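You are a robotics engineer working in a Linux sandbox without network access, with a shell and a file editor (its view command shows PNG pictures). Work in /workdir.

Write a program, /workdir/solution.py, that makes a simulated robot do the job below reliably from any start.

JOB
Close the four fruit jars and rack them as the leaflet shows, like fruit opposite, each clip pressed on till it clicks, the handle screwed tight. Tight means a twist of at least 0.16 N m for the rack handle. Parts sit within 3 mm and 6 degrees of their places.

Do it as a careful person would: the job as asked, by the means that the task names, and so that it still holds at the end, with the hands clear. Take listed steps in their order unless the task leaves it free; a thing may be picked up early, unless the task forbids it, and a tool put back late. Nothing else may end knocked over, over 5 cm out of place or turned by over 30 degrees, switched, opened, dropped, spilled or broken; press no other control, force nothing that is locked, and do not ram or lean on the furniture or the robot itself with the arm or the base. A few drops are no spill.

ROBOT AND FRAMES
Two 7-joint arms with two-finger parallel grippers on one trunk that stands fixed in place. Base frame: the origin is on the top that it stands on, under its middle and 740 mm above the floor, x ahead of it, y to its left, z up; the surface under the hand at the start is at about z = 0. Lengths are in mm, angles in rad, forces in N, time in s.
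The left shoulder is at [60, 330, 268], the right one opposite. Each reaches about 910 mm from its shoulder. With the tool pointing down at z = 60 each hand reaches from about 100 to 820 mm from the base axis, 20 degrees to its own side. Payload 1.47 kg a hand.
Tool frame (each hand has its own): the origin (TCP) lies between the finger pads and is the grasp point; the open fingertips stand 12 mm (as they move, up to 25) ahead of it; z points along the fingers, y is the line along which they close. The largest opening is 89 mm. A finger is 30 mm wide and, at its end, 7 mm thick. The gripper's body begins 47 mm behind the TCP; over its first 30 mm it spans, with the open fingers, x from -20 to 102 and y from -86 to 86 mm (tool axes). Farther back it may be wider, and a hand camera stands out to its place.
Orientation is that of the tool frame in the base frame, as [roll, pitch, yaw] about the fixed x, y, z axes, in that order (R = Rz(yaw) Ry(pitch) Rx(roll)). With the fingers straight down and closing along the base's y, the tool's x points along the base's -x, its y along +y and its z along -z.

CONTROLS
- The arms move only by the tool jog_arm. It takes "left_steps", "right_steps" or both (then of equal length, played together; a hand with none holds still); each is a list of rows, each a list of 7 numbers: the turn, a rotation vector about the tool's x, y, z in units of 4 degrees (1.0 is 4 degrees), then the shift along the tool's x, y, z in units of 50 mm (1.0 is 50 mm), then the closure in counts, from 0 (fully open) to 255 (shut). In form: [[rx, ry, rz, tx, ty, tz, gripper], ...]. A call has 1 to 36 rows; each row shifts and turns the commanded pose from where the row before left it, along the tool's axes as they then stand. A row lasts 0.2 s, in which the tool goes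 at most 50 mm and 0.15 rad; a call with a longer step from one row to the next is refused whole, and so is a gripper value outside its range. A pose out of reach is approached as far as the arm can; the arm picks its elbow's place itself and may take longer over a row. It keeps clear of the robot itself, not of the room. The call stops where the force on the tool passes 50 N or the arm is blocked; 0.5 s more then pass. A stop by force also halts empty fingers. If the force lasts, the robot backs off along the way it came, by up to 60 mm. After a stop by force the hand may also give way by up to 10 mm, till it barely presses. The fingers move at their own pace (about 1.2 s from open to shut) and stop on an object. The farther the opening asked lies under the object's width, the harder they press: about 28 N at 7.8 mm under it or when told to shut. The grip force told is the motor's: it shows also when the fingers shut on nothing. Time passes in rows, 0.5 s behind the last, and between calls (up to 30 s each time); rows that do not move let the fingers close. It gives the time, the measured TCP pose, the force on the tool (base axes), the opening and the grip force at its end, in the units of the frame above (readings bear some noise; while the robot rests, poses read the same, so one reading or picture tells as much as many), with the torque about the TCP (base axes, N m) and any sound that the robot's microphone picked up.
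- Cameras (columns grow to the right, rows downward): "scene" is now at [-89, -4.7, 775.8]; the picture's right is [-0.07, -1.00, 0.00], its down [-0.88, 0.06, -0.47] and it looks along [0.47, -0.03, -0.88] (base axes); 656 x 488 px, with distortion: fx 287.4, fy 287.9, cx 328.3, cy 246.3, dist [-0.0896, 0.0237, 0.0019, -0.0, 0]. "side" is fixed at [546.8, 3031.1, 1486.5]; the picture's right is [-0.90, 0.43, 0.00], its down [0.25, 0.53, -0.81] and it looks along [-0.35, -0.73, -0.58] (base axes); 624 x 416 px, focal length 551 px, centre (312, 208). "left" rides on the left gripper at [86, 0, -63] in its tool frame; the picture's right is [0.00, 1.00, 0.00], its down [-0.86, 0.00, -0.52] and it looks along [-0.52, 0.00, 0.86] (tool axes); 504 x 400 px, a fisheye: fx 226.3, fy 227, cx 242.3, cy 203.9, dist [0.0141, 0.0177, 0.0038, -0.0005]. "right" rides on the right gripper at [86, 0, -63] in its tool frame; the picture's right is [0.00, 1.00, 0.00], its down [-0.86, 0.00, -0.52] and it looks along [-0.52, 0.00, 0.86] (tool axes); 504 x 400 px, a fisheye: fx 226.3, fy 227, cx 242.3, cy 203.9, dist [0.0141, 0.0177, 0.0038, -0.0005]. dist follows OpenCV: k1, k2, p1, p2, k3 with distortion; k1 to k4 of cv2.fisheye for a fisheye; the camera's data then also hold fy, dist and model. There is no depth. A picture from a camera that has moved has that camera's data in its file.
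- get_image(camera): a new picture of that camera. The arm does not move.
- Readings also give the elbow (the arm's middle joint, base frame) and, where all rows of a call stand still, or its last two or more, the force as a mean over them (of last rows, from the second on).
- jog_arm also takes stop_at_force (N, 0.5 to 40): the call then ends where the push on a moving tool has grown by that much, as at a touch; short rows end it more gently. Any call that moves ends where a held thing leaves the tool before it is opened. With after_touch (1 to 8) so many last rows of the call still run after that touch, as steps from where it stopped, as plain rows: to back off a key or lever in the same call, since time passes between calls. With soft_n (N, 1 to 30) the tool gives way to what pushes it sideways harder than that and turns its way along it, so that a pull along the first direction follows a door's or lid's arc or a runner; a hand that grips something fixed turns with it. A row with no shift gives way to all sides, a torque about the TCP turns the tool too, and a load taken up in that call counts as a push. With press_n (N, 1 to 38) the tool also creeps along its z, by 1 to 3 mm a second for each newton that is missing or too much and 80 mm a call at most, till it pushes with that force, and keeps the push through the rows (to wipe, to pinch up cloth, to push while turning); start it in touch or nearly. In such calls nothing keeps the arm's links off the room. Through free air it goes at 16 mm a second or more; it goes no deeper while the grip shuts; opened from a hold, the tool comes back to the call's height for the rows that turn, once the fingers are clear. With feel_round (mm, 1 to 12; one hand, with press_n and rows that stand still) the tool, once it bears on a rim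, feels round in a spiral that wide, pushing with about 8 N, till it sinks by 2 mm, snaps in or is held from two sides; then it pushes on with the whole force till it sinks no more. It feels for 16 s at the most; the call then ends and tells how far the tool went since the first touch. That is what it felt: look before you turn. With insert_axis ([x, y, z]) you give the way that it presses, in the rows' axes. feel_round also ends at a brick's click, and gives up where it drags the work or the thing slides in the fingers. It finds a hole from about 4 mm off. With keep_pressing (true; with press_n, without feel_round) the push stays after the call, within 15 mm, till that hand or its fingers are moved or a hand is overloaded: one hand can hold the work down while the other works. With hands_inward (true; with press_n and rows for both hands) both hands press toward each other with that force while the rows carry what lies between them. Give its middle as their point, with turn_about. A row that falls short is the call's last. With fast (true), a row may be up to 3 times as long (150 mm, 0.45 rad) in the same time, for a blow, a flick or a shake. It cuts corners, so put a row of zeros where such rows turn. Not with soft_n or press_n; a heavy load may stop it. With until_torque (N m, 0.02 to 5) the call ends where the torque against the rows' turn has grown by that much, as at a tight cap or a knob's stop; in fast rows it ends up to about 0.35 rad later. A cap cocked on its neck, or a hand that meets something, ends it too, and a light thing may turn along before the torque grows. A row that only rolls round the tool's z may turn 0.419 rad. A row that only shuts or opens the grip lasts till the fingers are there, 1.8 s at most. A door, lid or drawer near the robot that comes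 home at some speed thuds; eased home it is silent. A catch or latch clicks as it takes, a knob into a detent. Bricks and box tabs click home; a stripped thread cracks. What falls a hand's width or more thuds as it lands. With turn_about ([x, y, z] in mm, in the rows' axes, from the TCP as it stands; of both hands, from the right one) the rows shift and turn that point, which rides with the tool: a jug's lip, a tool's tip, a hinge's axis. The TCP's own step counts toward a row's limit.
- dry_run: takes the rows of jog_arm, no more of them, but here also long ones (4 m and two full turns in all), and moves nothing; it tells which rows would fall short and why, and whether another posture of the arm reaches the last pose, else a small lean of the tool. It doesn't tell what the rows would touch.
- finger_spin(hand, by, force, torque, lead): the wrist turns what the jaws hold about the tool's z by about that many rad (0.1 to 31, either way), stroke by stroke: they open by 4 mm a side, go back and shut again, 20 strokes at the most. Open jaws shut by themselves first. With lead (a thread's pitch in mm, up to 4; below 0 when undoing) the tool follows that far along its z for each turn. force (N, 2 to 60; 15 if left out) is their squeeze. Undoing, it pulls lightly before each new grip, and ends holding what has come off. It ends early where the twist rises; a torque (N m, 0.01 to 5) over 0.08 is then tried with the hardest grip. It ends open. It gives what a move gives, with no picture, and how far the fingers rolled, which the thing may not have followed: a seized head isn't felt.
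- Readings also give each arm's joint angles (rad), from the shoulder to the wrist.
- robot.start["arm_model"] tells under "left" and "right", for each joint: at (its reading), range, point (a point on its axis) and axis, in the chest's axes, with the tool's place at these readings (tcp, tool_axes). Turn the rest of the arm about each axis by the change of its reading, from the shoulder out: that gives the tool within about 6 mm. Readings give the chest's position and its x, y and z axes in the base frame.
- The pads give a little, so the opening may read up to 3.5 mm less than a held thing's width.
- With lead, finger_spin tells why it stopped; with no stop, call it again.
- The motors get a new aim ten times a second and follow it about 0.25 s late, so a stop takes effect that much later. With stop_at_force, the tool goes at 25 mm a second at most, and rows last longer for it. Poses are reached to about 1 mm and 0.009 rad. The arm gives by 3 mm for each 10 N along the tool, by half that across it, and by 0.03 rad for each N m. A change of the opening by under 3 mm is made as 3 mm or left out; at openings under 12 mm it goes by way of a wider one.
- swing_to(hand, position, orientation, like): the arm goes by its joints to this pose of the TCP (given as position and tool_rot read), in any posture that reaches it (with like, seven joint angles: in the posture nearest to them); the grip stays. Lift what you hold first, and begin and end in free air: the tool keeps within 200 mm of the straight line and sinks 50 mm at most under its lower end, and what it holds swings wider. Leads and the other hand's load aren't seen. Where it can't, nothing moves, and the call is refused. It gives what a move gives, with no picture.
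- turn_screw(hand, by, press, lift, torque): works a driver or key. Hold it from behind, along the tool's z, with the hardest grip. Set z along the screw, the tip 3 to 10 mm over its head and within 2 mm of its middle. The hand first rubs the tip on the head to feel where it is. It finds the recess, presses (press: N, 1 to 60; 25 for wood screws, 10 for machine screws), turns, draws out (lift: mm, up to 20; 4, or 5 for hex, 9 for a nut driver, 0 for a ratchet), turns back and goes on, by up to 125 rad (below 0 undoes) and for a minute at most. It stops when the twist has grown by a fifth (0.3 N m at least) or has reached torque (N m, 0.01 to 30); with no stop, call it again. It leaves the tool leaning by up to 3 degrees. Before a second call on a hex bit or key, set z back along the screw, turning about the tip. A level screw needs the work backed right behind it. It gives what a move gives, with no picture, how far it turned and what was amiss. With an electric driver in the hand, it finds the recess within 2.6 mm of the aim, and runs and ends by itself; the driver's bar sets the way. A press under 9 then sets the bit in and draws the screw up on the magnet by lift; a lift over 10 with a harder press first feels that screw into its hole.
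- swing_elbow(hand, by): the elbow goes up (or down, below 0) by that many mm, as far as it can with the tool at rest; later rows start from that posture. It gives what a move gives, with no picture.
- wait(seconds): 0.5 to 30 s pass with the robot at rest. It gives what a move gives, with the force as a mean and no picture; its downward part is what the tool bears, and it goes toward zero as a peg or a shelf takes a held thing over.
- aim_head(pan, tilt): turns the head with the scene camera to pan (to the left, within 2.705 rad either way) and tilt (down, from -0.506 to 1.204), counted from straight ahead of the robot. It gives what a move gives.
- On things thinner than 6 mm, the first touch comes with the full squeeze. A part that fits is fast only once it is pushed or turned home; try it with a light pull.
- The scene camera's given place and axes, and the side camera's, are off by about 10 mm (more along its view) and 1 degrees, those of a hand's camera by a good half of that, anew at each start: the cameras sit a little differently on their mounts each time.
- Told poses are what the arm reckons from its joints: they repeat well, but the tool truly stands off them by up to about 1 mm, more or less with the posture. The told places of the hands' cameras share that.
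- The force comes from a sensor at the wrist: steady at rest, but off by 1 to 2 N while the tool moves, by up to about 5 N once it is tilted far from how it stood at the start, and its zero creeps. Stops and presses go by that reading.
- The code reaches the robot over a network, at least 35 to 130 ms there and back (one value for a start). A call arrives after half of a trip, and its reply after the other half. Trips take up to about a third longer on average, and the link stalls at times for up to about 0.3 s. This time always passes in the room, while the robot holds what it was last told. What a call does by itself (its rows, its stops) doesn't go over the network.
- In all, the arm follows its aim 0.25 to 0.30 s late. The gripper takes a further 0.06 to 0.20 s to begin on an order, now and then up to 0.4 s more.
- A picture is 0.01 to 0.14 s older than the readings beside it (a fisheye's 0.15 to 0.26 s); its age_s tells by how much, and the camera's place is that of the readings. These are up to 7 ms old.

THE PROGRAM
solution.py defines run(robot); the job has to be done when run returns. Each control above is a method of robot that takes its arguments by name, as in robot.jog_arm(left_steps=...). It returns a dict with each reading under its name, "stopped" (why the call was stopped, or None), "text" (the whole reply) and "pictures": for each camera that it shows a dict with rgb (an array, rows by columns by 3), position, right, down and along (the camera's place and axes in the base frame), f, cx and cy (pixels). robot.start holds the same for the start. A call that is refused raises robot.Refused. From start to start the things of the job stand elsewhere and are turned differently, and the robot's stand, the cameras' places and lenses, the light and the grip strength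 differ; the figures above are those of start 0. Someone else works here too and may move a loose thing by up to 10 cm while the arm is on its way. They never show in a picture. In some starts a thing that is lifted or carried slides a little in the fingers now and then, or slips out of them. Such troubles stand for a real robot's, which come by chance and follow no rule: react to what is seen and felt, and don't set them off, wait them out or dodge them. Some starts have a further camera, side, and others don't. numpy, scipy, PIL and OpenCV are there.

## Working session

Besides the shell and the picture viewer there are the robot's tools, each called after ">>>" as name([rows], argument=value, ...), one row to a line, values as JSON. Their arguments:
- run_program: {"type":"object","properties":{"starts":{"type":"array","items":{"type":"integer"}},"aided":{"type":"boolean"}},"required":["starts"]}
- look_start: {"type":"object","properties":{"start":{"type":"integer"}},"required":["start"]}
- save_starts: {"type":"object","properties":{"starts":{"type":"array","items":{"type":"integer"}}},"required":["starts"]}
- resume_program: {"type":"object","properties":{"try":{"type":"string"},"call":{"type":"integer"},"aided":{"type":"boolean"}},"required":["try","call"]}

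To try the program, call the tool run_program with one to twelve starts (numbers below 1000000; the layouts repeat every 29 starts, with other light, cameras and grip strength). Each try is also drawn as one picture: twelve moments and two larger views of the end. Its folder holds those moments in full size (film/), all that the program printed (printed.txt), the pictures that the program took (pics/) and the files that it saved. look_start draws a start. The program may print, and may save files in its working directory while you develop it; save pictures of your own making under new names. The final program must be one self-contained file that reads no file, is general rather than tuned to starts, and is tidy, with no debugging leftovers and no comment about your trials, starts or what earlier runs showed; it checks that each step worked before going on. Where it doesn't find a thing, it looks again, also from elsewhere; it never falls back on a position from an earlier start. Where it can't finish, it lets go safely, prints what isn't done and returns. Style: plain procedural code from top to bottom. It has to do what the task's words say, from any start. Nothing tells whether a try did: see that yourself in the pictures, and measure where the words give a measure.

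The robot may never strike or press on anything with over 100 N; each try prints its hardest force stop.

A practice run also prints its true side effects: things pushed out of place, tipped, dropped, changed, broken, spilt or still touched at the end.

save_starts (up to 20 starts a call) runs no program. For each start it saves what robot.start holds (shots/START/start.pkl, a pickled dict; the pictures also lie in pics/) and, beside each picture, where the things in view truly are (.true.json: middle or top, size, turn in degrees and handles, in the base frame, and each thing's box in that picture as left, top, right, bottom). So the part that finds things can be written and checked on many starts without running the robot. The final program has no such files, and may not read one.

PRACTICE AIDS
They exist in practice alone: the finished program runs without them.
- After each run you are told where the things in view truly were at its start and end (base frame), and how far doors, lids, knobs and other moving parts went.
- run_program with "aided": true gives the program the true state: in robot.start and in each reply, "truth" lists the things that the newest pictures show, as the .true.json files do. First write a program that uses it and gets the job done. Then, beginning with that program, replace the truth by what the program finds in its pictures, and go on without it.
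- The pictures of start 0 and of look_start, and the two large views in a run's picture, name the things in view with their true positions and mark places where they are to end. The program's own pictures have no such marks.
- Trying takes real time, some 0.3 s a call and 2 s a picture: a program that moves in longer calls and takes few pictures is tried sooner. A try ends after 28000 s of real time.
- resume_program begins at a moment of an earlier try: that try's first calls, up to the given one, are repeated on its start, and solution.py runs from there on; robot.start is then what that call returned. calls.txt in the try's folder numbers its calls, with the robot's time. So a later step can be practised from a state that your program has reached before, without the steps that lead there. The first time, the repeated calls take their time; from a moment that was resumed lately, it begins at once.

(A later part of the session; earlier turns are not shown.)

```bash
cd /workdir && cat src/p1_motion.py
```

```text
"""Close four fruit jars and rack them: jars, rings, lids, clips, then the handle.

Lengths are in mm and forces in N. A pose is a pair (position, rotation matrix).
"""
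import cv2
import numpy as np
from scipy import ndimage
from scipy.optimize import least_squares
from scipy.spatial.transform import Rotation

HANDS = ("left", "right")
UP = np.array([0.0, 0.0, 1.0])
DOWN = np.diag([-1.0, 1.0, -1.0])
OPEN = 88.8
CAMERA_AT = np.array([86.0, 0.0, -63.0])
SIGHT_LINE = np.array([-0.342, 0.0, 0.9397])  # from the camera, clear of the fingers
LENS_EDGE = 0.47  # cosine of the widest angle at which a hand's camera is of use
MAST = np.array([(20 - 0.15 * z, 0, z, 55) for z in range(10, 850, 70)], float)
WALL_GAP = 18.0  # the wall stands at least this far off the bench's edge
STAND_DEPTH = 195.0  # from the leaflets' feet to the bench's back edge
LEAFLET_LEAN, LEAFLET_TOP = np.radians(20), 325.0
FIXED_POSTS = np.array([(60, 330, 66, 12), (60, 330, 52, 190), (60, -330, 66, 12), (60, -330, 52, 190),
                        (0, 0, 60, 200)], float)
CLUTTER_AREA, CELL = ((-60, 760), (-850, 750)), 6.0
HANDLE_LENGTH = 134.6  # from its foot to the middle of its bar
CLIP_LEG = 28.5  # from its feet to its top plate
HOVER = 85.0  # how far above its work a hand stops to look
WITHDRAW = 40.0  # how far open fingers draw back from a part, along their own line

SOCKETS = np.array([(44, 44, 8), (-44, 44, 8), (-44, -44, 8), (44, -44, 8)], float)
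HOLES = np.array([s + (x, y, 0) for s in SOCKETS for x, y in ((0, 0), (14, 0), (0, 14), (-14, 0), (0, -14))])
JARS = ("cherry", "plum")
LAYERS = (JARS * 2, ("ring",) * 4, ("lid",) * 4, ("clip",) * 4)  # what goes onto the four sockets, in this order
SEATS = {"cherry": 8, "plum": 8, "ring": 68.5, "lid": 71, "clip": 58}  # the height of a racked part's underside
RESTS = {**SEATS, "ring": 77, "clip": 59.4, "handle": 21.8}  # where that is when the part first bears on something
LEDGES = {"cherry": 11, "plum": 11, "lid": 6.3, "handle": 7.2}  # how much higher it rests beside its place
HEIGHTS = {"cherry": 69, "plum": 69, "ring": 3, "lid": 14, "clip": 42}
STUD_TOP = 28.6

state = {}  # the robot, its last reading, and per hand: model, aim, opening, load, camera
world = {}  # what has been seen: walls, obstacles, the rack and the parts


class Trouble(Exception):
    """A step did not work out; the caller may look again and retry."""


class Missing(Exception):
    """A part is not at its place or not in the fingers; it has to be looked for."""


def miss(kind, place, reason):
    state["missing"] = (kind, place)
    raise Missing(f"the {kind} {reason}")


# ---------------------------------------------------------------- geometry

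def turn(axis, degrees):
    return Rotation.from_rotvec(np.asarray(axis, float) * np.radians(degrees)).as_matrix()


def unit(v):
    return v / (np.linalg.norm(v, axis=-1, keepdims=True) + 1e-12)


def heading(degrees):
    return np.array([np.cos(np.radians(degrees)), np.sin(np.radians(degrees)), 0.0])


def bearing(v):
    return float(np.degrees(np.arctan2(v[1], v[0])))


def at_height(p, z):
    return np.array([p[0], p[1], z], float)


def apart(p, q):
    return float(np.hypot(p[0] - q[0], p[1] - q[1]))


def angle_between(r0, r1):
    return float(np.degrees(Rotation.from_matrix(r0.T @ r1).magnitude()))


def tip_reach(width):
    """How far the fingertips stand ahead of the TCP at this opening."""
    return float(np.interp(width, [0, 6, 16, 26, 37, 47, 58, 68, 78, 89],
                           [23.9, 24.3, 24.8, 24.6, 23.9, 23.0, 21.2, 18.8, 15.8, 11.8]))


# ---------------------------------------------------------------- kinematics

def load_arm(start, hand):
    model = start["arm_model"][hand]
    chest = np.array(start["chest position"])
    axes = unit(np.array(model["axis"]))
    cross = np.array([np.cross(np.eye(3), axis) for axis in axes])
    return {"at": np.array(model["at"]), "range": np.array(model["range"]), "axes": axes,
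            "points": np.array(model["point"]) + chest, "cross": cross, "cross2": cross @ cross,
            "tcp": np.array(model["tcp"]) + chest, "side": float(np.sign(axes[0, 2])),
            "tool": Rotation.from_matrix(np.array(model["tool_axes"]).T).as_matrix()}


def forward(hand, q):
    """Tool positions, tool rotations, joint points and joint axes for rows of joint angles."""
    arm = state[hand]["arm"]
    change = (np.atleast_2d(q) - arm["at"])[:, :, None, None]
    n = len(change)
    rot, shift = np.tile(np.eye(3), (n, 1, 1)), np.zeros((n, 3))
    points, axes = np.empty((n, 7, 3)), np.empty((n, 7, 3))
    for j in range(7):
        points[:, j] = rot @ arm["points"][j] + shift
        axes[:, j] = rot @ arm["axes"][j]
        rot = rot @ (np.eye(3) + np.sin(change[:, j]) * arm["cross"][j]
                     + (1 - np.cos(change[:, j])) * arm["cross2"][j])
        shift = points[:, j] - rot @ arm["points"][j]
    return rot @ arm["tcp"] + shift, rot @ arm["tool"], points, axes


def inverse(hand, p, r, q, steps=25):
    """Joint angles for the poses (p, r) from the guesses q; the third joint keeps its guess."""
    q = np.array(np.atleast_2d(q), float)
    for _ in range(steps):
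        now_p, now_r, points, axes = forward(hand, q)
        twist = Rotation.from_matrix(r @ now_r.transpose(0, 2, 1)).as_rotvec()
        error = np.concatenate([(p - now_p) / 300, twist], 1)
        jac = np.concatenate([np.cross(axes, now_p[:, None] - points) / 300, axes], 2)
        jac[:, 2] = 0
        gram = jac.transpose(0, 2, 1) @ jac + 3e-4 * np.eye(6)
        step = (jac @ np.linalg.solve(gram, error[..., None]))[..., 0]
        q += step * np.minimum(1, 0.5 / (np.abs(step).max(1, keepdims=True) + 1e-9))
    q[:, ::2] = (q[:, ::2] + np.pi) % (2 * np.pi) - np.pi
    return q, (np.abs(error).max(1) < 2e-3) & (limit_margin(hand, q) > 0.1)


def limit_margin(hand, q):
    limits = state[hand]["arm"]["range"]
    return np.minimum(q - limits[:, 0], limits[:, 1] - q).min(-1)


def postures(hand, p, r):
    """Elbow-up postures for the poses (p, r): their joint angles and the pose each belongs to."""
    arm = state[hand]["arm"]
    wrist = p - 250 * r[:, :, 2] - arm["points"][0]
    facing = arm["side"] * np.arctan2(wrist[:, 1], wrist[:, 0])
    styles = [(0.0, roll) for roll in (0.0, 1.6, -1.6, 3.0)] + [(s, 0.0) for s in (0.5, -0.5, 1.0, -1.0)]
    guesses = np.array([[a - 0.8 * swivel, -0.2, swivel, 2.0, roll, 1.0 if abs(roll) < 2 else -0.8, 0.0]
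                        for a in facing for swivel, roll in styles])
    index = np.repeat(np.arange(len(p)), len(styles))
    _, now_r, _, axes = forward(hand, guesses)
    twist = Rotation.from_matrix(r[index] @ now_r.transpose(0, 2, 1)).as_rotvec()
    guesses[:, 6] = (twist * axes[:, 6]).sum(1)
    q, good = inverse(hand, p[index], r[index], guesses)
    good &= (q[:, 3] > 0.55) & (np.abs(q[:, 0]) < 2.5)
    return q[good], index[good]


def awkwardness(hand, q):
    """A cost that is small for plain postures away from the joints' ends and full stretch."""
    return (0.5 * np.abs(q[:, 2]) + 0.3 * np.abs(q[:, 4]) + 4 * np.maximum(0, 0.45 - limit_margin(hand, q))
            + 2 * np.maximum(0, 1.0 - q[:, 3]) + np.maximum(0, 0.3 - q[:, 5]))


# ---------------------------------------------------------------- clearance

def hand_balls(width):
    """The gripper and its camera as balls (x, y, z, radius) in the tool frame."""
    tip, y = tip_reach(width), width / 2
    balls = [(0, 0, -150, 42), (0, 0, -112, 40), (86, 0, -72, 22), (48, 0, -92, 16), (0, 0, -67, 21)]
    for s in (-1, 1):
        balls += [(x, s * (y + 3.5), tip - back, 4) for x in (-11, 0, 11) for back in (4, 13)]
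        balls += [(x, s * (y + 6), tip - 28, 7) for x in (-8, 8)]
        balls += [(0, s * (y + 10), tip - 46, 15), (0, s * (44 + y / 2), -62, 20), (0, s * 30, -80, 26)]
    return np.array(balls, float)


def place_balls(balls, p, r):
    centres = p[:, None] + np.einsum("nij,kj->nki", r, balls[:, :3])
    return centres, balls[:, 3]


def arm_balls(hand, q):
    """The arm's links as balls, from the shoulder to the wrist, and the tool poses."""
    p, r, points, axes = forward(hand, q)
    side = state[hand]["arm"]["side"]
    shoulder, elbow, wrist, flange = points[:, 1], points[:, 3], points[:, 5], points[:, 6]
    upper, fore, z = axes[:, 2] * side, axes[:, 4] * side, r[:, :, 2]
    a2, a4, a6 = axes[:, 1] * side, axes[:, 3] * side, axes[:, 5] * side
    root = wrist - 342.5 * fore
    balls = [(shoulder, 56), (shoulder + 85 * a2, 56), (shoulder + 85 * a2 + 80 * upper, 56),
             (shoulder + 25 * a2 + 135 * upper, 56), (shoulder + 190 * upper, 50),
             (shoulder + 250 * upper, 54), (elbow, 56), (elbow - 85 * a4, 56),
             (root + 70 * fore - 75 * a4, 56), (root + 120 * fore - 10 * a4, 54), (root + 180 * fore, 46),
             (root + 235 * fore, 44), (root + 285 * fore - 60 * a6, 34), (wrist - 60 * a6, 42), (wrist, 48),
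             (flange - 125 * z, 40), (flange - 90 * z, 47), (flange - 45 * z, 44)]
    return np.stack([c for c, _ in balls], 1), np.array([size for _, size in balls], float), p, r


def gap_to_room(centres, radii, skip=()):
    """Per row, the least gap from the balls to the walls, the leaflets, the clutter and the parts."""
    parts = [part for part in world["parts"] if not any(part is skipped for skipped in skip)]
    cells = (centres - (CLUTTER_AREA[0][0], CLUTTER_AREA[1][0], 0)) / CELL
    gap = ndimage.map_coordinates(world["clutter"], cells.transpose(2, 0, 1), order=1, mode="nearest")
    for planes in world["solids"] + [planes for part in parts for planes in solids_of(part)]:
        gap = np.minimum(gap, (centres @ planes[:, :3].T - planes[:, 3]).max(-1))
    for posts in [FIXED_POSTS[:2], FIXED_POSTS[2:4], FIXED_POSTS[4:]] + [np.array(posts_of(part)) for part in parts]:
        extent = np.ptp(posts[:, :2], axis=0).max() + posts[:, 2].max()
        near = ((np.abs(centres[..., :2] - posts[0, :2]).max(-1) < extent + radii + 40)
                & (centres[..., 2] < posts[:, 3].max() + radii + 40))
        points = centres[near][:, None]
        side = np.hypot(points[..., 0] - posts[:, 0], points[..., 1] - posts[:, 1]) - posts[:, 2]
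        above = points[..., 2] - posts[:, 3]
        outside = np.hypot(np.maximum(side, 0), np.maximum(above, 0))
        gap[near] = np.minimum(gap[near], (outside + np.minimum(np.maximum(side, above), 0)).min(1))
    return np.minimum((gap - radii).min(1), 40)


def gap_between(centres, radii, others, other_radii):
    distance = np.linalg.norm(centres[:, :, None] - others[..., None, :, :], axis=-1)
    return (distance - radii[:, None] - other_radii).min((1, 2))


def hand_gap(p, r, width, skip=()):
    """The gripper's gap to the room and the bench; only the fingers may come down to the bench."""
    centres, radii = place_balls(hand_balls(width), p, r)
    floor = (centres[:, :, 2] - radii)[:, radii > 10].min(1)
    return np.minimum(gap_to_room(centres, radii, skip), floor)


def arm_gap(hand, q):
    """The gap of the arm's links to the room, and of arm and gripper to the rest of the robot."""
    centres, radii, p, r = arm_balls(hand, q)
    gap = np.minimum(gap_to_room(centres[:, 2:], radii[2:]), (centres[:, 4:, 2] - radii[4:]).min(1)) - 8
    balls = hand_balls(60)
    grip, grip_radii = place_balls(balls[balls[:, 3] > 10], p, r)
    whole, whole_radii = np.concatenate([centres[:, 2:], grip], 1), np.r_[radii[2:], grip_radii]
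    gap = np.minimum(gap, gap_between(whole[:, 10:], whole_radii[10:], centres[:, :5], radii[:5]) - 8)
    gap = np.minimum(gap, gap_between(grip, grip_radii, centres[:, 5:12], radii[5:12]))
    links, link_radii, other_p, other_r = arm_balls(other(hand), state[other(hand)]["rest"])
    fingers, finger_radii = place_balls(balls[balls[:, 3] > 10], other_p, other_r)
    rest = np.concatenate([links[0], fingers[0], MAST[2:, :3]])
    return np.minimum(gap, gap_between(whole, whole_radii, rest, np.r_[link_radii, finger_radii, MAST[2:, 3]]) - 25)


def travel_gaps(hand, q):
    """Per posture, the gaps of gripper and load to the room and the bench, the arm's gap, and one for tipping."""
    p, r, _, _ = forward(hand, q)
    load = state[hand]["load"]
    balls = hand_balls(reading(hand, "grip_width"))
    balls = np.concatenate([balls[balls[:, 3] > 5], [[0, 0, 12, 16]]] + ([load["balls"]] if load else []))
    centres, radii = place_balls(balls, p, r)
    upright = r[:, 2] @ load["rot"][:, 2] if load and load["level"] else np.ones(len(q))
    return np.c_[gap_to_room(centres, radii), (centres[:, :, 2] - radii).min(1) - 50, arm_gap(hand, q),
                 (upright - np.cos(np.radians(11))) * 3000]


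# ---------------------------------------------------------------- moving

def command(name, **arguments):
    try:
        reply = getattr(state["robot"], name)(**arguments)
    except state["robot"].Refused as refusal:
        raise Trouble(f"{name} was refused: {refusal}") from None
    if "left_position" in reply:
        state["reading"] = reply
    if reply.get("heard"):
        state["heard"] = True
    if "left the tool" in (reply.get("stopped") or "") and state[state["working"]]["load"]:
        lose_load(state["working"])
    return reply


def lose_load(hand):
    load, (p, r) = state[hand]["load"], pose(hand)
    state[hand]["load"] = None
    miss(load["kind"], p + r @ load["at"], "has slipped out of the fingers")


def reading(hand, name):
    return state["reading"][f"{hand}_{name}"]


def joints(hand):
    return np.array(reading(hand, "joint angles"))


def pose(hand):
    return np.array(reading(hand, "position")), Rotation.from_euler("xyz", reading(hand, "tool_rot")).as_matrix()


def counts(width):
    return float(np.clip(255 * (1 - width / OPEN), 0, 255))


def grip(hand, width):
    """Drive the fingers to this opening (0: the hardest grip) and return the opening they reach."""
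    state[hand]["opening"] = width
    reply = command("jog_arm", **{f"{hand}_steps": [[0, 0, 0, 0, 0, 0, counts(width)]]})
    if reply["stopped"]:
        state[hand]["aim"] = pose(hand)
    return reading(hand, "grip_width")


def glide(hand, p, r=None, step=25.0, **options):
    """Move the tool on a straight line; returns the reply, whose "stopped" tells of a touch."""
    p0, r0 = state[hand]["aim"]
    r = r0 if r is None else r
    twist = Rotation.from_matrix(r0.T @ r).as_rotvec()
    n = int(np.clip(np.ceil(max(np.linalg.norm(p - p0) / step, np.linalg.norm(twist) / 0.1)), 1, 36))
    rows = [[*(np.degrees(twist / n) / 4).tolist(),
             *((p - p0) @ r0 @ Rotation.from_rotvec(twist * i / n).as_matrix() / n / 50).tolist(),
             counts(state[hand]["opening"])] for i in range(n)]
    reply = command("jog_arm", **{f"{hand}_steps": rows}, **options)
    short = "out of reach" in reply["text"]
    state[hand]["aim"] = pose(hand) if reply["stopped"] or short else (np.array(p, float), r)
    if short and np.linalg.norm(pose(hand)[0] - p) > 3 and not reply["stopped"]:
        raise Trouble("the arm falls short")
    return reply


def settle(hand, p, r, point=0 * UP):
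    """Go with care to a nearby pose, and take out the error that is left at a point of the tool."""
    if glide(hand, p, r, step=8.0, stop_at_force=8)["stopped"]:
        raise Trouble("the hand met something")
    for _ in range(2):
        error = p - pose(hand)[0] + (r - pose(hand)[1]) @ point
        if np.linalg.norm(error) > 0.4:
            glide(hand, state[hand]["aim"][0] + error)


def shift(hand, way, **options):
    return glide(hand, state[hand]["aim"][0] + way, **options)


def feel(hand, way, force):
    """Move slowly, stopping at a touch of about that force; tells whether there was one."""
    return bool(shift(hand, way, step=2.0, stop_at_force=force)["stopped"])


def line_of(q0, q1):
    return np.linspace(q0, q1, int(np.abs(q1 - q0).max() / 0.07) + 3)


def free_legs(hand, legs, floors):
    """Which straight legs in joint space keep their distance; near tight ends less is asked."""
    lines = [line_of(a, b) for a, b in legs]
    q = np.concatenate(lines)
    wanted = 22.0
    for end, gaps in floors:
        wanted = np.minimum(wanted, gaps - 2 + 25 * np.abs(q - end)[:, :6].max(1, keepdims=True))
    bad = (travel_gaps(hand, q) < wanted).any(1)
    return np.array([not part.any() for part in np.split(bad, np.cumsum([len(line) for line in lines])[:-1])])


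def find_route(hand, goal):
    """Postures that lead to the goal: straight, else by way of one or two raised postures."""
    start = joints(hand)
    floors = list(zip((start, goal), travel_gaps(hand, np.array([start, goal]))))
    if free_legs(hand, [(start, goal)], floors)[0]:
        return [goal]
    random = np.random.default_rng(0)
    for spread in (0.15, 0.4, 0.8):
        share = random.uniform(0, 1, (60, 7))
        share[:30] = share[:30, :1].round()
        via = start + share * (goal - start)
        p, r, _, _ = forward(hand, via)
        p += random.normal(0, 150 * spread, p.shape) + UP * random.uniform(20, 200, (60, 1))
        load = state[hand]["load"]
        if load and load["level"]:
            r = np.array([turn(UP, bearing(x)) @ load["rot"].T for x in r @ load["rot"][:, 0]])
        via[:, 2] += random.normal(0, spread, 60)
        via, good = inverse(hand, p, r, via, 15)
        via = via[good & (travel_gaps(hand, via).min(1) > 25)]
        if not len(via):
            continue
        firsts = via[free_legs(hand, [(start, v) for v in via], floors)]
        lasts = via[free_legs(hand, [(v, goal) for v in via], floors)]
        length = lambda a, b: np.abs(a - start).sum() + np.abs(b - a).sum() + np.abs(goal - b).sum()
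        pairs = sorted(((a, b) for a in firsts for b in lasts), key=lambda pair: length(*pair))[:60]
        if pairs:
            for (a, b), free in zip(pairs, free_legs(hand, pairs, floors)):
                if free:
                    return [a, goal] if np.allclose(a, b) else [a, b, goal]
    raise Trouble("no clear way for the arm")


def travel(hand, goal, p, r):
    """Swing the arm through free air into the posture goal, which holds the tool at (p, r)."""
    stops = [joints(hand)]
    for q in find_route(hand, goal):
        reach = np.abs(q - stops[-1]) / [0.9, 0.7, 0.9, 0.9, 1.5, 1.2, 2.6]
        stops += list(np.linspace(stops[-1], q, int(reach.max()) + 2)[1:])
    places, turns, _, _ = forward(hand, np.array(stops))
    places[-1], turns[-1] = p, r
    for q, place, rot in list(zip(stops, places, turns))[1:]:
        reply = command("swing_to", hand=hand, position=place.tolist(), like=q.tolist(),
                        orientation=Rotation.from_matrix(rot).as_euler("xyz").tolist())
        state[hand]["aim"] = pose(hand) if reply["stopped"] else (place, rot)
        if reply["stopped"]:
            raise Trouble(reply["stopped"])


def rank_poses(hand, options, skip=(), least=1.0, most=40):
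    """Sort out the options that the arm can take up; the best come first.

    An option holds the working pose "p", "r", the way "back" from it to where the hand hovers,
    the fingers' "opening" and a "cost". Those returned also hold the hovering posture "q", and
    a cost raised by tight gaps and awkward postures.
    """
    if not options:
        return []
    p, r, back, opening = (np.array([o[key] for o in options]) for key in ("p", "r", "back", "opening"))
    away, gap = -WITHDRAW * r[:, :, 2], np.zeros(len(options))
    for width in set(opening):
        same = opening == width
        gap[same] = np.min([hand_gap((p + way)[same], r[same], width, skip)
                            for way in (0 * back, 0.15 * back, 0.5 * back, back, away)], 0)
    cost = np.array([o["cost"] for o in options]) + 12 / (np.maximum(gap, 0) + 2)
    order = [i for i in np.argsort(cost) if gap[i] >= least]
    ranked = []
    for first in range(0, min(len(order), 6 * most), most):
        chosen = np.array(order[first:first + most])
        low, index = postures(hand, p[chosen], r[chosen])
        if not len(low):
            continue
        index = chosen[index]
        high, good = inverse(hand, p[index] + back[index], r[index], low, 12)
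        drawn, clear = inverse(hand, p[index] + away[index], r[index], low, 8)
        room = np.min([arm_gap(hand, q) for q in (low, high, drawn)], 0)
        total = (cost[index] + np.maximum(awkwardness(hand, low), awkwardness(hand, high))
                 + 10 / (np.maximum(room, 0) + 5) + 0.06 * np.abs(high - joints(hand)).sum(1))
        good &= clear & (room > 0) & (np.abs(high - low).max(1) < 1.0)
        ranked += [{**options[index[k]], "q": high[k], "cost": total[k], "number": index[k], "skip": skip}
                   for k in np.flatnonzero(good)]
        if len({o["number"] for o in ranked}) >= 6:
            break
    return sorted(ranked, key=lambda o: o["cost"])


def hover_at(hand, ranked, what):
    """Travel to the hovering pose of the first option that works, and return that option."""
    reason = "out of reach"
    for option in ranked[:6]:
        try:
            travel(hand, option["q"], option["p"] + option["back"], option["r"])
            return option
        except Trouble as trouble:
            reason = str(trouble)
    raise Trouble(f"can't get to {what}: {reason}")
```

```bash
cd /workdir && cat src/p6_carry.py
```

```text
# ---------------------------------------------------------------- grips

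def frame_of(part):
    """A part's own frame: the middle of its underside and its axes, as if it stood upright."""
    if part["kind"] == "handle":
        y = unit(np.cross(-part["stem"], heading(part["yaw"])))
        return part["at"] + HANDLE_LENGTH * part["stem"], np.array([np.cross(y, -part["stem"]), y, -part["stem"]]).T
    rot = turn(UP, part.get("yaw", 0))
    if part["kind"] == "clip" and not part["standing"]:
        return part["at"] - CLIP_LEG * rot[:, 1] + 8 * UP, rot @ turn((1, 0, 0), -90)
    return part["at"], rot


def part_at(kind, at, rot):
    """The part whose own frame is (at, rot), set down on the bench."""
    part = {"kind": kind, "at": at_height(at, 0), "yaw": bearing(rot[:, 0]), "standing": rot[2, 2] > 0.7}
    if kind == "handle":
        part.update(at=at + HANDLE_LENGTH * rot[:, 2], stem=-rot[:, 2])
    elif not part["standing"]:
        part.update(at=at_height(at + CLIP_LEG * rot[:, 2], 0), yaw=bearing(rot[:, 2]) - 90)
    return part


def balls_of(kind):
    """A part as balls (x, y, z, radius) in its own frame."""
    if kind == "handle":
        return np.array([(x, 0, HANDLE_LENGTH, 11) for x in range(-24, 25, 12)]
                        + [(0, 0, z, 13 if z < 15 else 7) for z in range(9, 126, 9)])
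    if kind == "clip":
        return np.array([(x, 0, 27, 9) for x in range(-28, 29, 8)] + [(0, 0, 36, 10)]
                        + [(x, 0, z, 9) for x in (-29, 29) for z in (7, 17)])
    rings = {"ring": [(25.5, 1.5, 20, 5)], "lid": [(22, 7, 12, 9), (9, 7, 4, 10)]}.get(
        kind, [(20, 8, 10, 9), (0, 30, 1, 29), (22, 59, 12, 10), (0, 52, 1, 22)])
    return np.concatenate([np.c_[circle(radius, z, count), np.full(count, size)] for radius, z, count, size in rings])


def pinches(tip, closing, approach, size, opening, cost, floor=1.2, **more):
    """The two ways of shutting the fingers on something of that size, their tips' middle at tip or above the floor."""
    options = []
    for y in (closing, -closing):
        r = np.array([np.cross(y, approach), y, approach]).T
        lowest = tip[2] - 15 * abs(r[2, 0]) - (opening / 2 + 7) * abs(r[2, 1])
        p = tip - approach * (tip_reach(size) + max(0, floor - lowest) / -approach[2])
        options.append({"p": p, "r": r, "back": -HOVER * approach, "size": size, "opening": opening, "cost": cost,
                        "rests": False, "final": True, **more})
    return options


def round_grips(part):
    """Jars are taken by the flange, lids by the rim, and rings by their wall."""
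    options, at = [], part["at"]
    for yaw in range(0, 360 if part["kind"] == "ring" else 180, 15):
        across = heading(yaw)
        if part["kind"] == "ring":
            options += pinches(at + 23.2 * across, across, -UP, 10.4, 22, 0, 0, rests=True)
            continue
        for tilt in (0, -15, 15, -30, 30, -42, 42):
            approach = turn(across, tilt) @ -UP
            if part["kind"] == "lid":
                tip = at + 2 * UP + 9 * unit(approach * (1, 1, 0)) + 15 * abs(np.sin(np.radians(tilt))) * UP
            else:
                tip = at + 57 * UP + 22 * approach
            for opening in (76, 67):
                options += pinches(tip, across, approach, 56.8, opening, abs(tilt) / 15 + (76 - opening) / 12)
    return options


def clip_grips(clip):
    """A standing clip is pressed on by its hump, from above; the other grips serve to stand it up or shift it."""
    options, at = [], clip["at"]
    along, legs = heading(clip["yaw"]), heading(clip["yaw"] - 90)
    if clip["standing"]:
        options += pinches(at + 29.3 * UP, along, -UP, 14.8, 28, 0, rests=True)
        for tilt in range(-45, 46, 15):
            options += pinches(at + 30 * UP, along, turn(along, tilt) @ -UP, 14.8, 26, 1, 30, final=False)
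            options += pinches(at + 24 * UP, legs, turn(legs, tilt) @ -UP, 16, 28, 1, final=False)
        return options
    for tilt in (30, 22, 40, 15, 0, -15, -30, -40):
        cos, sin = np.cos(np.radians(tilt)), np.sin(np.radians(tilt))
        approach, height = sin * legs - cos * UP, (1.2 + 15 * abs(sin)) * UP
        for opening in (78, 72):
            cost = abs(tilt - 30) / 25 + (78 - opening) / 6
            options += pinches(at + (27 - 15 * cos) * legs + height, along, approach, 64.4, opening, cost)
        if -15 <= tilt <= 22:
            back = 2 + 15 * cos + 16 * max(-sin, 0) / cos
            options += pinches(at - back * legs + height, along, approach, 14.8, 26, 3.5)
        options += pinches(at - 6.5 * legs + height, legs, sin * along - cos * UP, 13.5, 26, 2 + abs(tilt) / 30,
                           final=False)
    return options


def handle_grips(handle):
    """A standing handle is taken by its bar from above, a lying one by its stem."""
    at, rot = frame_of(handle)
    if handle["standing"]:
        return pinches(handle["at"] - 20.4 * UP, rot[:, 1], -UP, 18.4, 44, 0)
    options, stem = [], rot[:, 2]
    for roll in (0, -15, 15, -30, 30, -45, 45):
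        closing = turn(stem, roll) @ unit(np.cross(UP, stem))
        for pitch in (30, 15, 0, -20, -40):
            approach = turn(closing, pitch) @ np.cross(closing, stem)
            for length in (90, 70, 50, 35):
                for depth in (7, 3):
                    cost = abs(roll) / 25 + (30 - pitch) / 30 + (90 - length) / 30 + (7 - depth) / 5
                    grips = pinches(at + length * stem + depth * approach, closing, approach, 10, 22, cost)
                    options += [o for o in grips if (o["p"] - at - length * stem) @ approach > -23.5]
    return options


def grips_of(part):
    return {"clip": clip_grips, "handle": handle_grips}.get(part["kind"], round_grips)(part)


def as_load(part, option, p, r):
    """How a part sits in a tool that has shut on it at the pose (p, r)."""
    at, rot = frame_of(part)
    load = {"kind": part["kind"], "size": option["size"], "opening": option["opening"], "level": part["kind"] in JARS}
    return seated(load, (at - p) @ r, r.T @ rot)


def seated(load, at, rot):
    balls = balls_of(load["kind"])
    return {**load, "at": at, "rot": rot, "balls": np.c_[at + balls[:, :3] @ rot.T, balls[:, 3]]}


# ---------------------------------------------------------------- places

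def all_round(at, rot, cost=0.0, step=30):
    """A place (at, rot, cost) for a part, turned every way about the upright."""
    return [(at, turn(UP, yaw) @ rot, cost) for yaw in range(0, 360, step)]


def free_spots(part, upright):
    """Places on the bare bench within easy reach, for a part as it lies or stood upright."""
    grid = bench_grid((140, 560), (-520, 380), 20, 15).reshape(-1, 3)
    room = 55 + gap_to_room(grid[:, None], np.array([55.0]), [part])
    reach = {side: np.linalg.norm(grid[:, :2] - (60, side * 330), axis=1) for side in (-1, 1)}
    cost = ((95 - room) / 10 + np.linalg.norm(grid - world["rack"]["at"], axis=1) / 250
            + sum(weight * (np.maximum(0, reach[side] - 540) + np.maximum(0, 280 - reach[side])) / 60
                  for side, weight in ((-1, 1.0), (1, 0.3))))
    spots = []
    for i in np.argsort(cost):
        if room[i] > 45 and on_bench(grid[i], 50) and all(apart(grid[i], spot) > 70 for spot, _ in spots):
            spots.append((grid[i], cost[i]))
    at, rot = (0 * UP, np.eye(3)) if upright else frame_of(part)
    if part["kind"] == "handle" and not upright and not part["standing"]:
        rot = Rotation.align_vectors([unit(rot[:, 2] * (1, 1, 0))], [rot[:, 2]])[0].as_matrix() @ rot
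    middle = balls_of(part["kind"])[:, :3].mean(0) * (0, 0, 1)
    height = 0 if upright or part.get("standing", True) else 10 if part["kind"] == "handle" else 8
    return [(at_height(spot - turned @ middle, height), turned, cost)
            for spot, cost in spots[:6] for _, turned, _ in all_round(at, rot)]


def rack_places(kind, socket):
    """The places for a part on the stack in a socket, or for the handle on the stud."""
    rack = world["rack"]
    at = at_height(rack["at"] if kind == "handle" else sockets()[socket], RESTS[kind])
    return all_round(at, turn(UP, rack["yaw"] + 90), step={"clip": 180, "handle": 20}.get(kind, 30))


def put_options(load, places, skip=()):
    """The tool poses that hold the load a little above each of the places, where it has room."""
    options = []
    for number, (at, rot, cost) in enumerate(places):
        r = rot @ load["rot"].T
        options.append({"p": at - r @ load["at"] + 8 * UP, "r": r, "back": (HOVER - 8) * UP, "cost": cost,
                        "opening": load["opening"], "place": number})
    if not options:
        return []
    p, r = (np.array([option[key] for option in options]) for key in "pr")
    room = gap_to_room(*place_balls(load["balls"], p, r), [world["rack"], *skip])
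    return [option for option, gap in zip(options, room) if gap > 8]


def plan_pick(part, places, final, ignore=()):
    """The hand, and its grips best first, that can take a part and put it at one of the places."""
    grips = [option for option in grips_of(part) if option["final"] or not final]
    for option in grips:
        option["cost"] += 4 * sum(np.linalg.norm(option["p"] - p) < 15 and abs(option["r"][:, 1] @ r[:, 1]) > 0.9
                                  for p, r in world["failed grips"])
    skip = [part, *ignore]
    if part["kind"] == "ring":
        skip += parts_of("board") + parts_of("rack") * in_rack(part)
    plans = []
    for hand in sorted(HANDS, key=lambda hand: hand != state["working"]):
        if not state[hand]["mount"].any() or (plans and plans[0][2] < 4):
            continue
        good, puts = [], {}
        for option in rank_poses(hand, grips, skip, part.get("margin", 1.0)):
            if option["number"] not in puts and len(puts) < (4 if good else 12):
                load = as_load(part, option, option["p"], option["r"])
                puts[option["number"]] = rank_poses(hand, put_options(load, places, [part]), [part], most=24)
            if puts.get(option["number"]):
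                good.append({**option, "cost": option["cost"] + puts[option["number"]][0]["cost"] / 2})
        if good:
            good.sort(key=lambda option: option["cost"])
            plans.append((hand, good, good[0]["cost"] + (hand != state["working"])))
    return min(plans, key=lambda plan: plan[2])[:2] if plans else None


def plan_move(part, places):
    """The hand, the grips and the goal for a part's next move; None if there is none.

    A standing part goes straight to its places. One that lies is first stood up on a free spot,
    and one that is hard to get at, or has fallen onto something, is first shifted as it is.
    """
    if part["at"][2] < 4 or part["kind"] in ("ring", "handle"):
        goal = places if part.get("standing", True) else free_spots(part, True)
        plan = plan_pick(part, goal, True)
        if plan:
            return *plan, goal
    goal = free_spots(part, False)
    plan = plan_pick(part, goal, False)
    return plan and (*plan, goal)


# ---------------------------------------------------------------- picking up and setting down

def see_again(view, part):
    """The part as a close view shows it, near where it was thought to be; None if it isn't there."""
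    kind = part["kind"]
    if kind == "clip":
        seen = fit_clip([view], (*part["at"][:2], part["yaw"]), part["standing"], 9, part["at"][2])
        return seen if seen["score"] > 0.2 else None
    if kind != "handle":
        seen = fit_round([view], kind, part["at"], 12, 6 * (kind == "ring"))
        return seen if seen["score"] > 0.25 else None
    bar = blue_blob(view, part["at"], 50)
    if bar is None or apart(bar[0], part["at"]) > 12:
        return None
    if not part["standing"]:
        return part if apart(bar[0], part["at"]) < 4 else None
    foot = fit_round([view], "foot", at_height(bar[0], 0), 4.6)
    yaw = part["yaw"] + (bar[1] - part["yaw"] + 90) % 180 - 90
    return {**part, "at": at_height((foot["at"] if foot["score"] > 0.4 else bar[0]), HANDLE_LENGTH), "yaw": yaw}


def check_grip(hand):
    load, width = state[hand]["load"], reading(hand, "grip_width")
    if width < 3:
        lose_load(hand)
    if abs(width - load["size"]) > 3.5:
        raise Trouble(f"the {load['kind']} sits askew in the fingers")


def aim_at(hand, part, grips):
    """Hover over a part for the first of the grips that can be reached, and fit that grip to a last look."""
    take_turn(hand)
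    grip(hand, OPEN if part["kind"] == "handle" else grips[0]["opening"])
    option = hover_at(hand, grips, f"the {part['kind']}")
    seen = see_again(take_view(hand), part)
    if seen is None:
        forget(part)
        miss(part["kind"], part["at"], "isn't where it was")
    old_at, old_rot = frame_of(part)
    part.update(seen)
    at, rot = frame_of(part)
    p, r = at + rot @ old_rot.T @ (option["p"] - old_at), rot @ old_rot.T @ option["r"]
    if hand_gap(p[None], r[None], option["opening"], option["skip"])[0] < part.get("margin", 1.0) - 3:
        raise Trouble(f"the {part['kind']} has moved")
    if state[hand]["opening"] != option["opening"]:
        grip(hand, option["opening"])
    return {**option, "p": p, "r": r}


def pick(hand, part, grips):
    """Take a part and lift it."""
    part["tries"] = part.get("tries", 0) + 1
    option = aim_at(hand, part, grips)
    p, r = option["p"], option["r"]
    state["retreat"] = p + option["back"]
    world["failed grips"].append((p, r))
    glide(hand, p + option["back"], r)
    settle(hand, p - 7 * r[:, 2], r)
    if feel(hand, (12 if option["rests"] else 7) * r[:, 2], 3):
        shift(hand, -0.4 * r[:, 2])
    if (pose(hand)[0] - p) @ r[:, 2] < (-5 if option["rests"] else -3):
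        raise Trouble(f"the fingers landed on the {part['kind']}")
    forget(part)
    if abs(grip(hand, 0) - option["size"]) > 3.5:
        grip(hand, option["opening"])
        miss(part["kind"], part["at"], "isn't between the fingers")
    state[hand]["load"] = as_load(part, option, *((p, r) if option["rests"] else pose(hand)))
    take_view(hand)
    shift(hand, option["back"], step=12.0)
    state["retreat"] = None
    check_grip(hand)
    world["failed grips"].pop()


def carry_to(hand, places, what, extra_cost=lambda q: 0):
    """Bring the load over the best of the places, and return that place's number."""
    ranked = rank_poses(hand, put_options(state[hand]["load"], places))
    option = hover_at(hand, sorted(ranked, key=lambda option: option["cost"] + extra_cost(option["q"])), what)
    check_grip(hand)
    return option["place"]


def touch_down(hand, at, rot, clear):
    """Lower the load from clear above a place until it rests; returns how far above the place that is."""
    load = state[hand]["load"]
    r = rot @ load["rot"].T
    p = at - r @ load["at"]
    glide(hand, at_height(state[hand]["aim"][0], max(state[hand]["aim"][0][2], p[2] + clear)))
    glide(hand, at_height(p, state[hand]["aim"][0][2]), r)
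    state["retreat"] = p + HOVER * UP
    settle(hand, p + clear * UP, r, load["at"])
    check_grip(hand)
    if not feel(hand, -(clear + 5) * UP, 2.5):
        raise Trouble(f"the {load['kind']} finds nothing to rest on")
    return pose(hand)[0][2] - p[2]


def take_up_slide(hand, at, rot, high):
    """Feel on the ledge beside its place how far the load has slid down in the fingers, and allow for that."""
    load, r = state[hand]["load"], state[hand]["aim"][1]
    ledge = LEDGES[load["kind"]]
    slid = touch_down(hand, at + 7 * r[:, 1], rot, high + ledge + 4) - ledge
    if slid > 18:
        raise Trouble(f"something is in the {load['kind']}'s way")
    if slid > 3.5:
        state[hand]["load"] = seated(load, load["at"] - slid * UP @ r, load["rot"])
    return slid > 3.5


def seat_load(hand, at, rot, spacing):
    """Lower the load into its place; where it lands high, try round about, so far apart."""
    kind = state[hand]["load"]["kind"]
    ledge = LEDGES[kind]
    for hop, aside in enumerate([0 * UP, *circle(spacing, 0, 6), *circle(1.85 * spacing, 0, 12)]):
        high = touch_down(hand, at + aside, rot, ledge + (5 if hop else 16))
        if high > (ledge + 3.5 if hop else 2.2) and take_up_slide(hand, at, rot, high):
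            high = touch_down(hand, at + aside, rot, ledge + 5)
        if high <= 2.2:
            return
    raise Trouble(f"the {kind} won't go down into its place")


def let_go(hand, opening):
    """Open the fingers, draw them back along their own line, and rise."""
    state[hand]["load"] = state["retreat"] = None
    grip(hand, opening)
    z = state[hand]["aim"][1][:, 2]
    shift(hand, -WITHDRAW * z, step=12.0)
    shift(hand, (HOVER + WITHDRAW * z[2]) * UP)


def set_down(hand, places):
    """Put the load on the bench at one of the places; it is a known part again."""
    load = state[hand]["load"]
    at, rot, _ = places[carry_to(hand, places, "a free spot")]
    touch_down(hand, at, rot, 24)
    p, r = pose(hand)
    part = part_at(load["kind"], at_height(p + r @ load["at"], at[2]), r @ load["rot"])
    world["parts"].append(part)
    if part["kind"] == "handle":
        state[hand]["load"] = None
        grip(hand, load["size"] + 5)
    let_go(hand, load["opening"] + 14 * (part["kind"] == "handle"))


def make_room(part):
    """Shift a loose neighbour that keeps the hands from a part; failing that, make do with less room."""
    spots = free_spots(part, False)
    loose = [known for known in world["parts"] if known is not part and known["kind"] not in ("rack", "board")]
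    for neighbour in sorted(loose, key=lambda known: apart(known["at"], part["at"]))[:3]:
        if plan_pick(part, spots, False, [neighbour]):
            goal = free_spots(neighbour, False)
            plan = plan_pick(neighbour, goal, False)
            if plan:
                pick(plan[0], neighbour, plan[1])
                set_down(plan[0], goal)
                return
    part["margin"] = max(part.get("margin", 1.0) - 2.5, -6.5)
    raise Trouble(f"no hand can take the {part['kind']}")


def loose_parts(kind):
    """The loose parts of a kind, in the order to try them; they are looked for if none is known."""
    for thorough in (False, True):
        if not parts_of(kind):
            search_for(kind, thorough)
    if not parts_of(kind):
        raise Trouble(f"no {kind} is to be seen")
    return sorted(parts_of(kind), key=lambda part: (part.get("tries", 0), not part.get("standing"), -part["at"][1]))


def fetch(kind, socket):
    """Pick up a part so that it can be put in its place in the rack; returns the hand that holds it."""
    for _ in range(6):
        parts, places = loose_parts(kind), rack_places(kind, socket)
        for part in parts:
            plan = plan_move(part, places)
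            if plan:
                hand, grips, goal = plan
                pick(hand, part, grips)
                if goal is places:
                    return hand
                set_down(hand, goal)
                break
        else:
            make_room(parts[0])
    raise Trouble(f"the {kind} can't be brought to its place")
```

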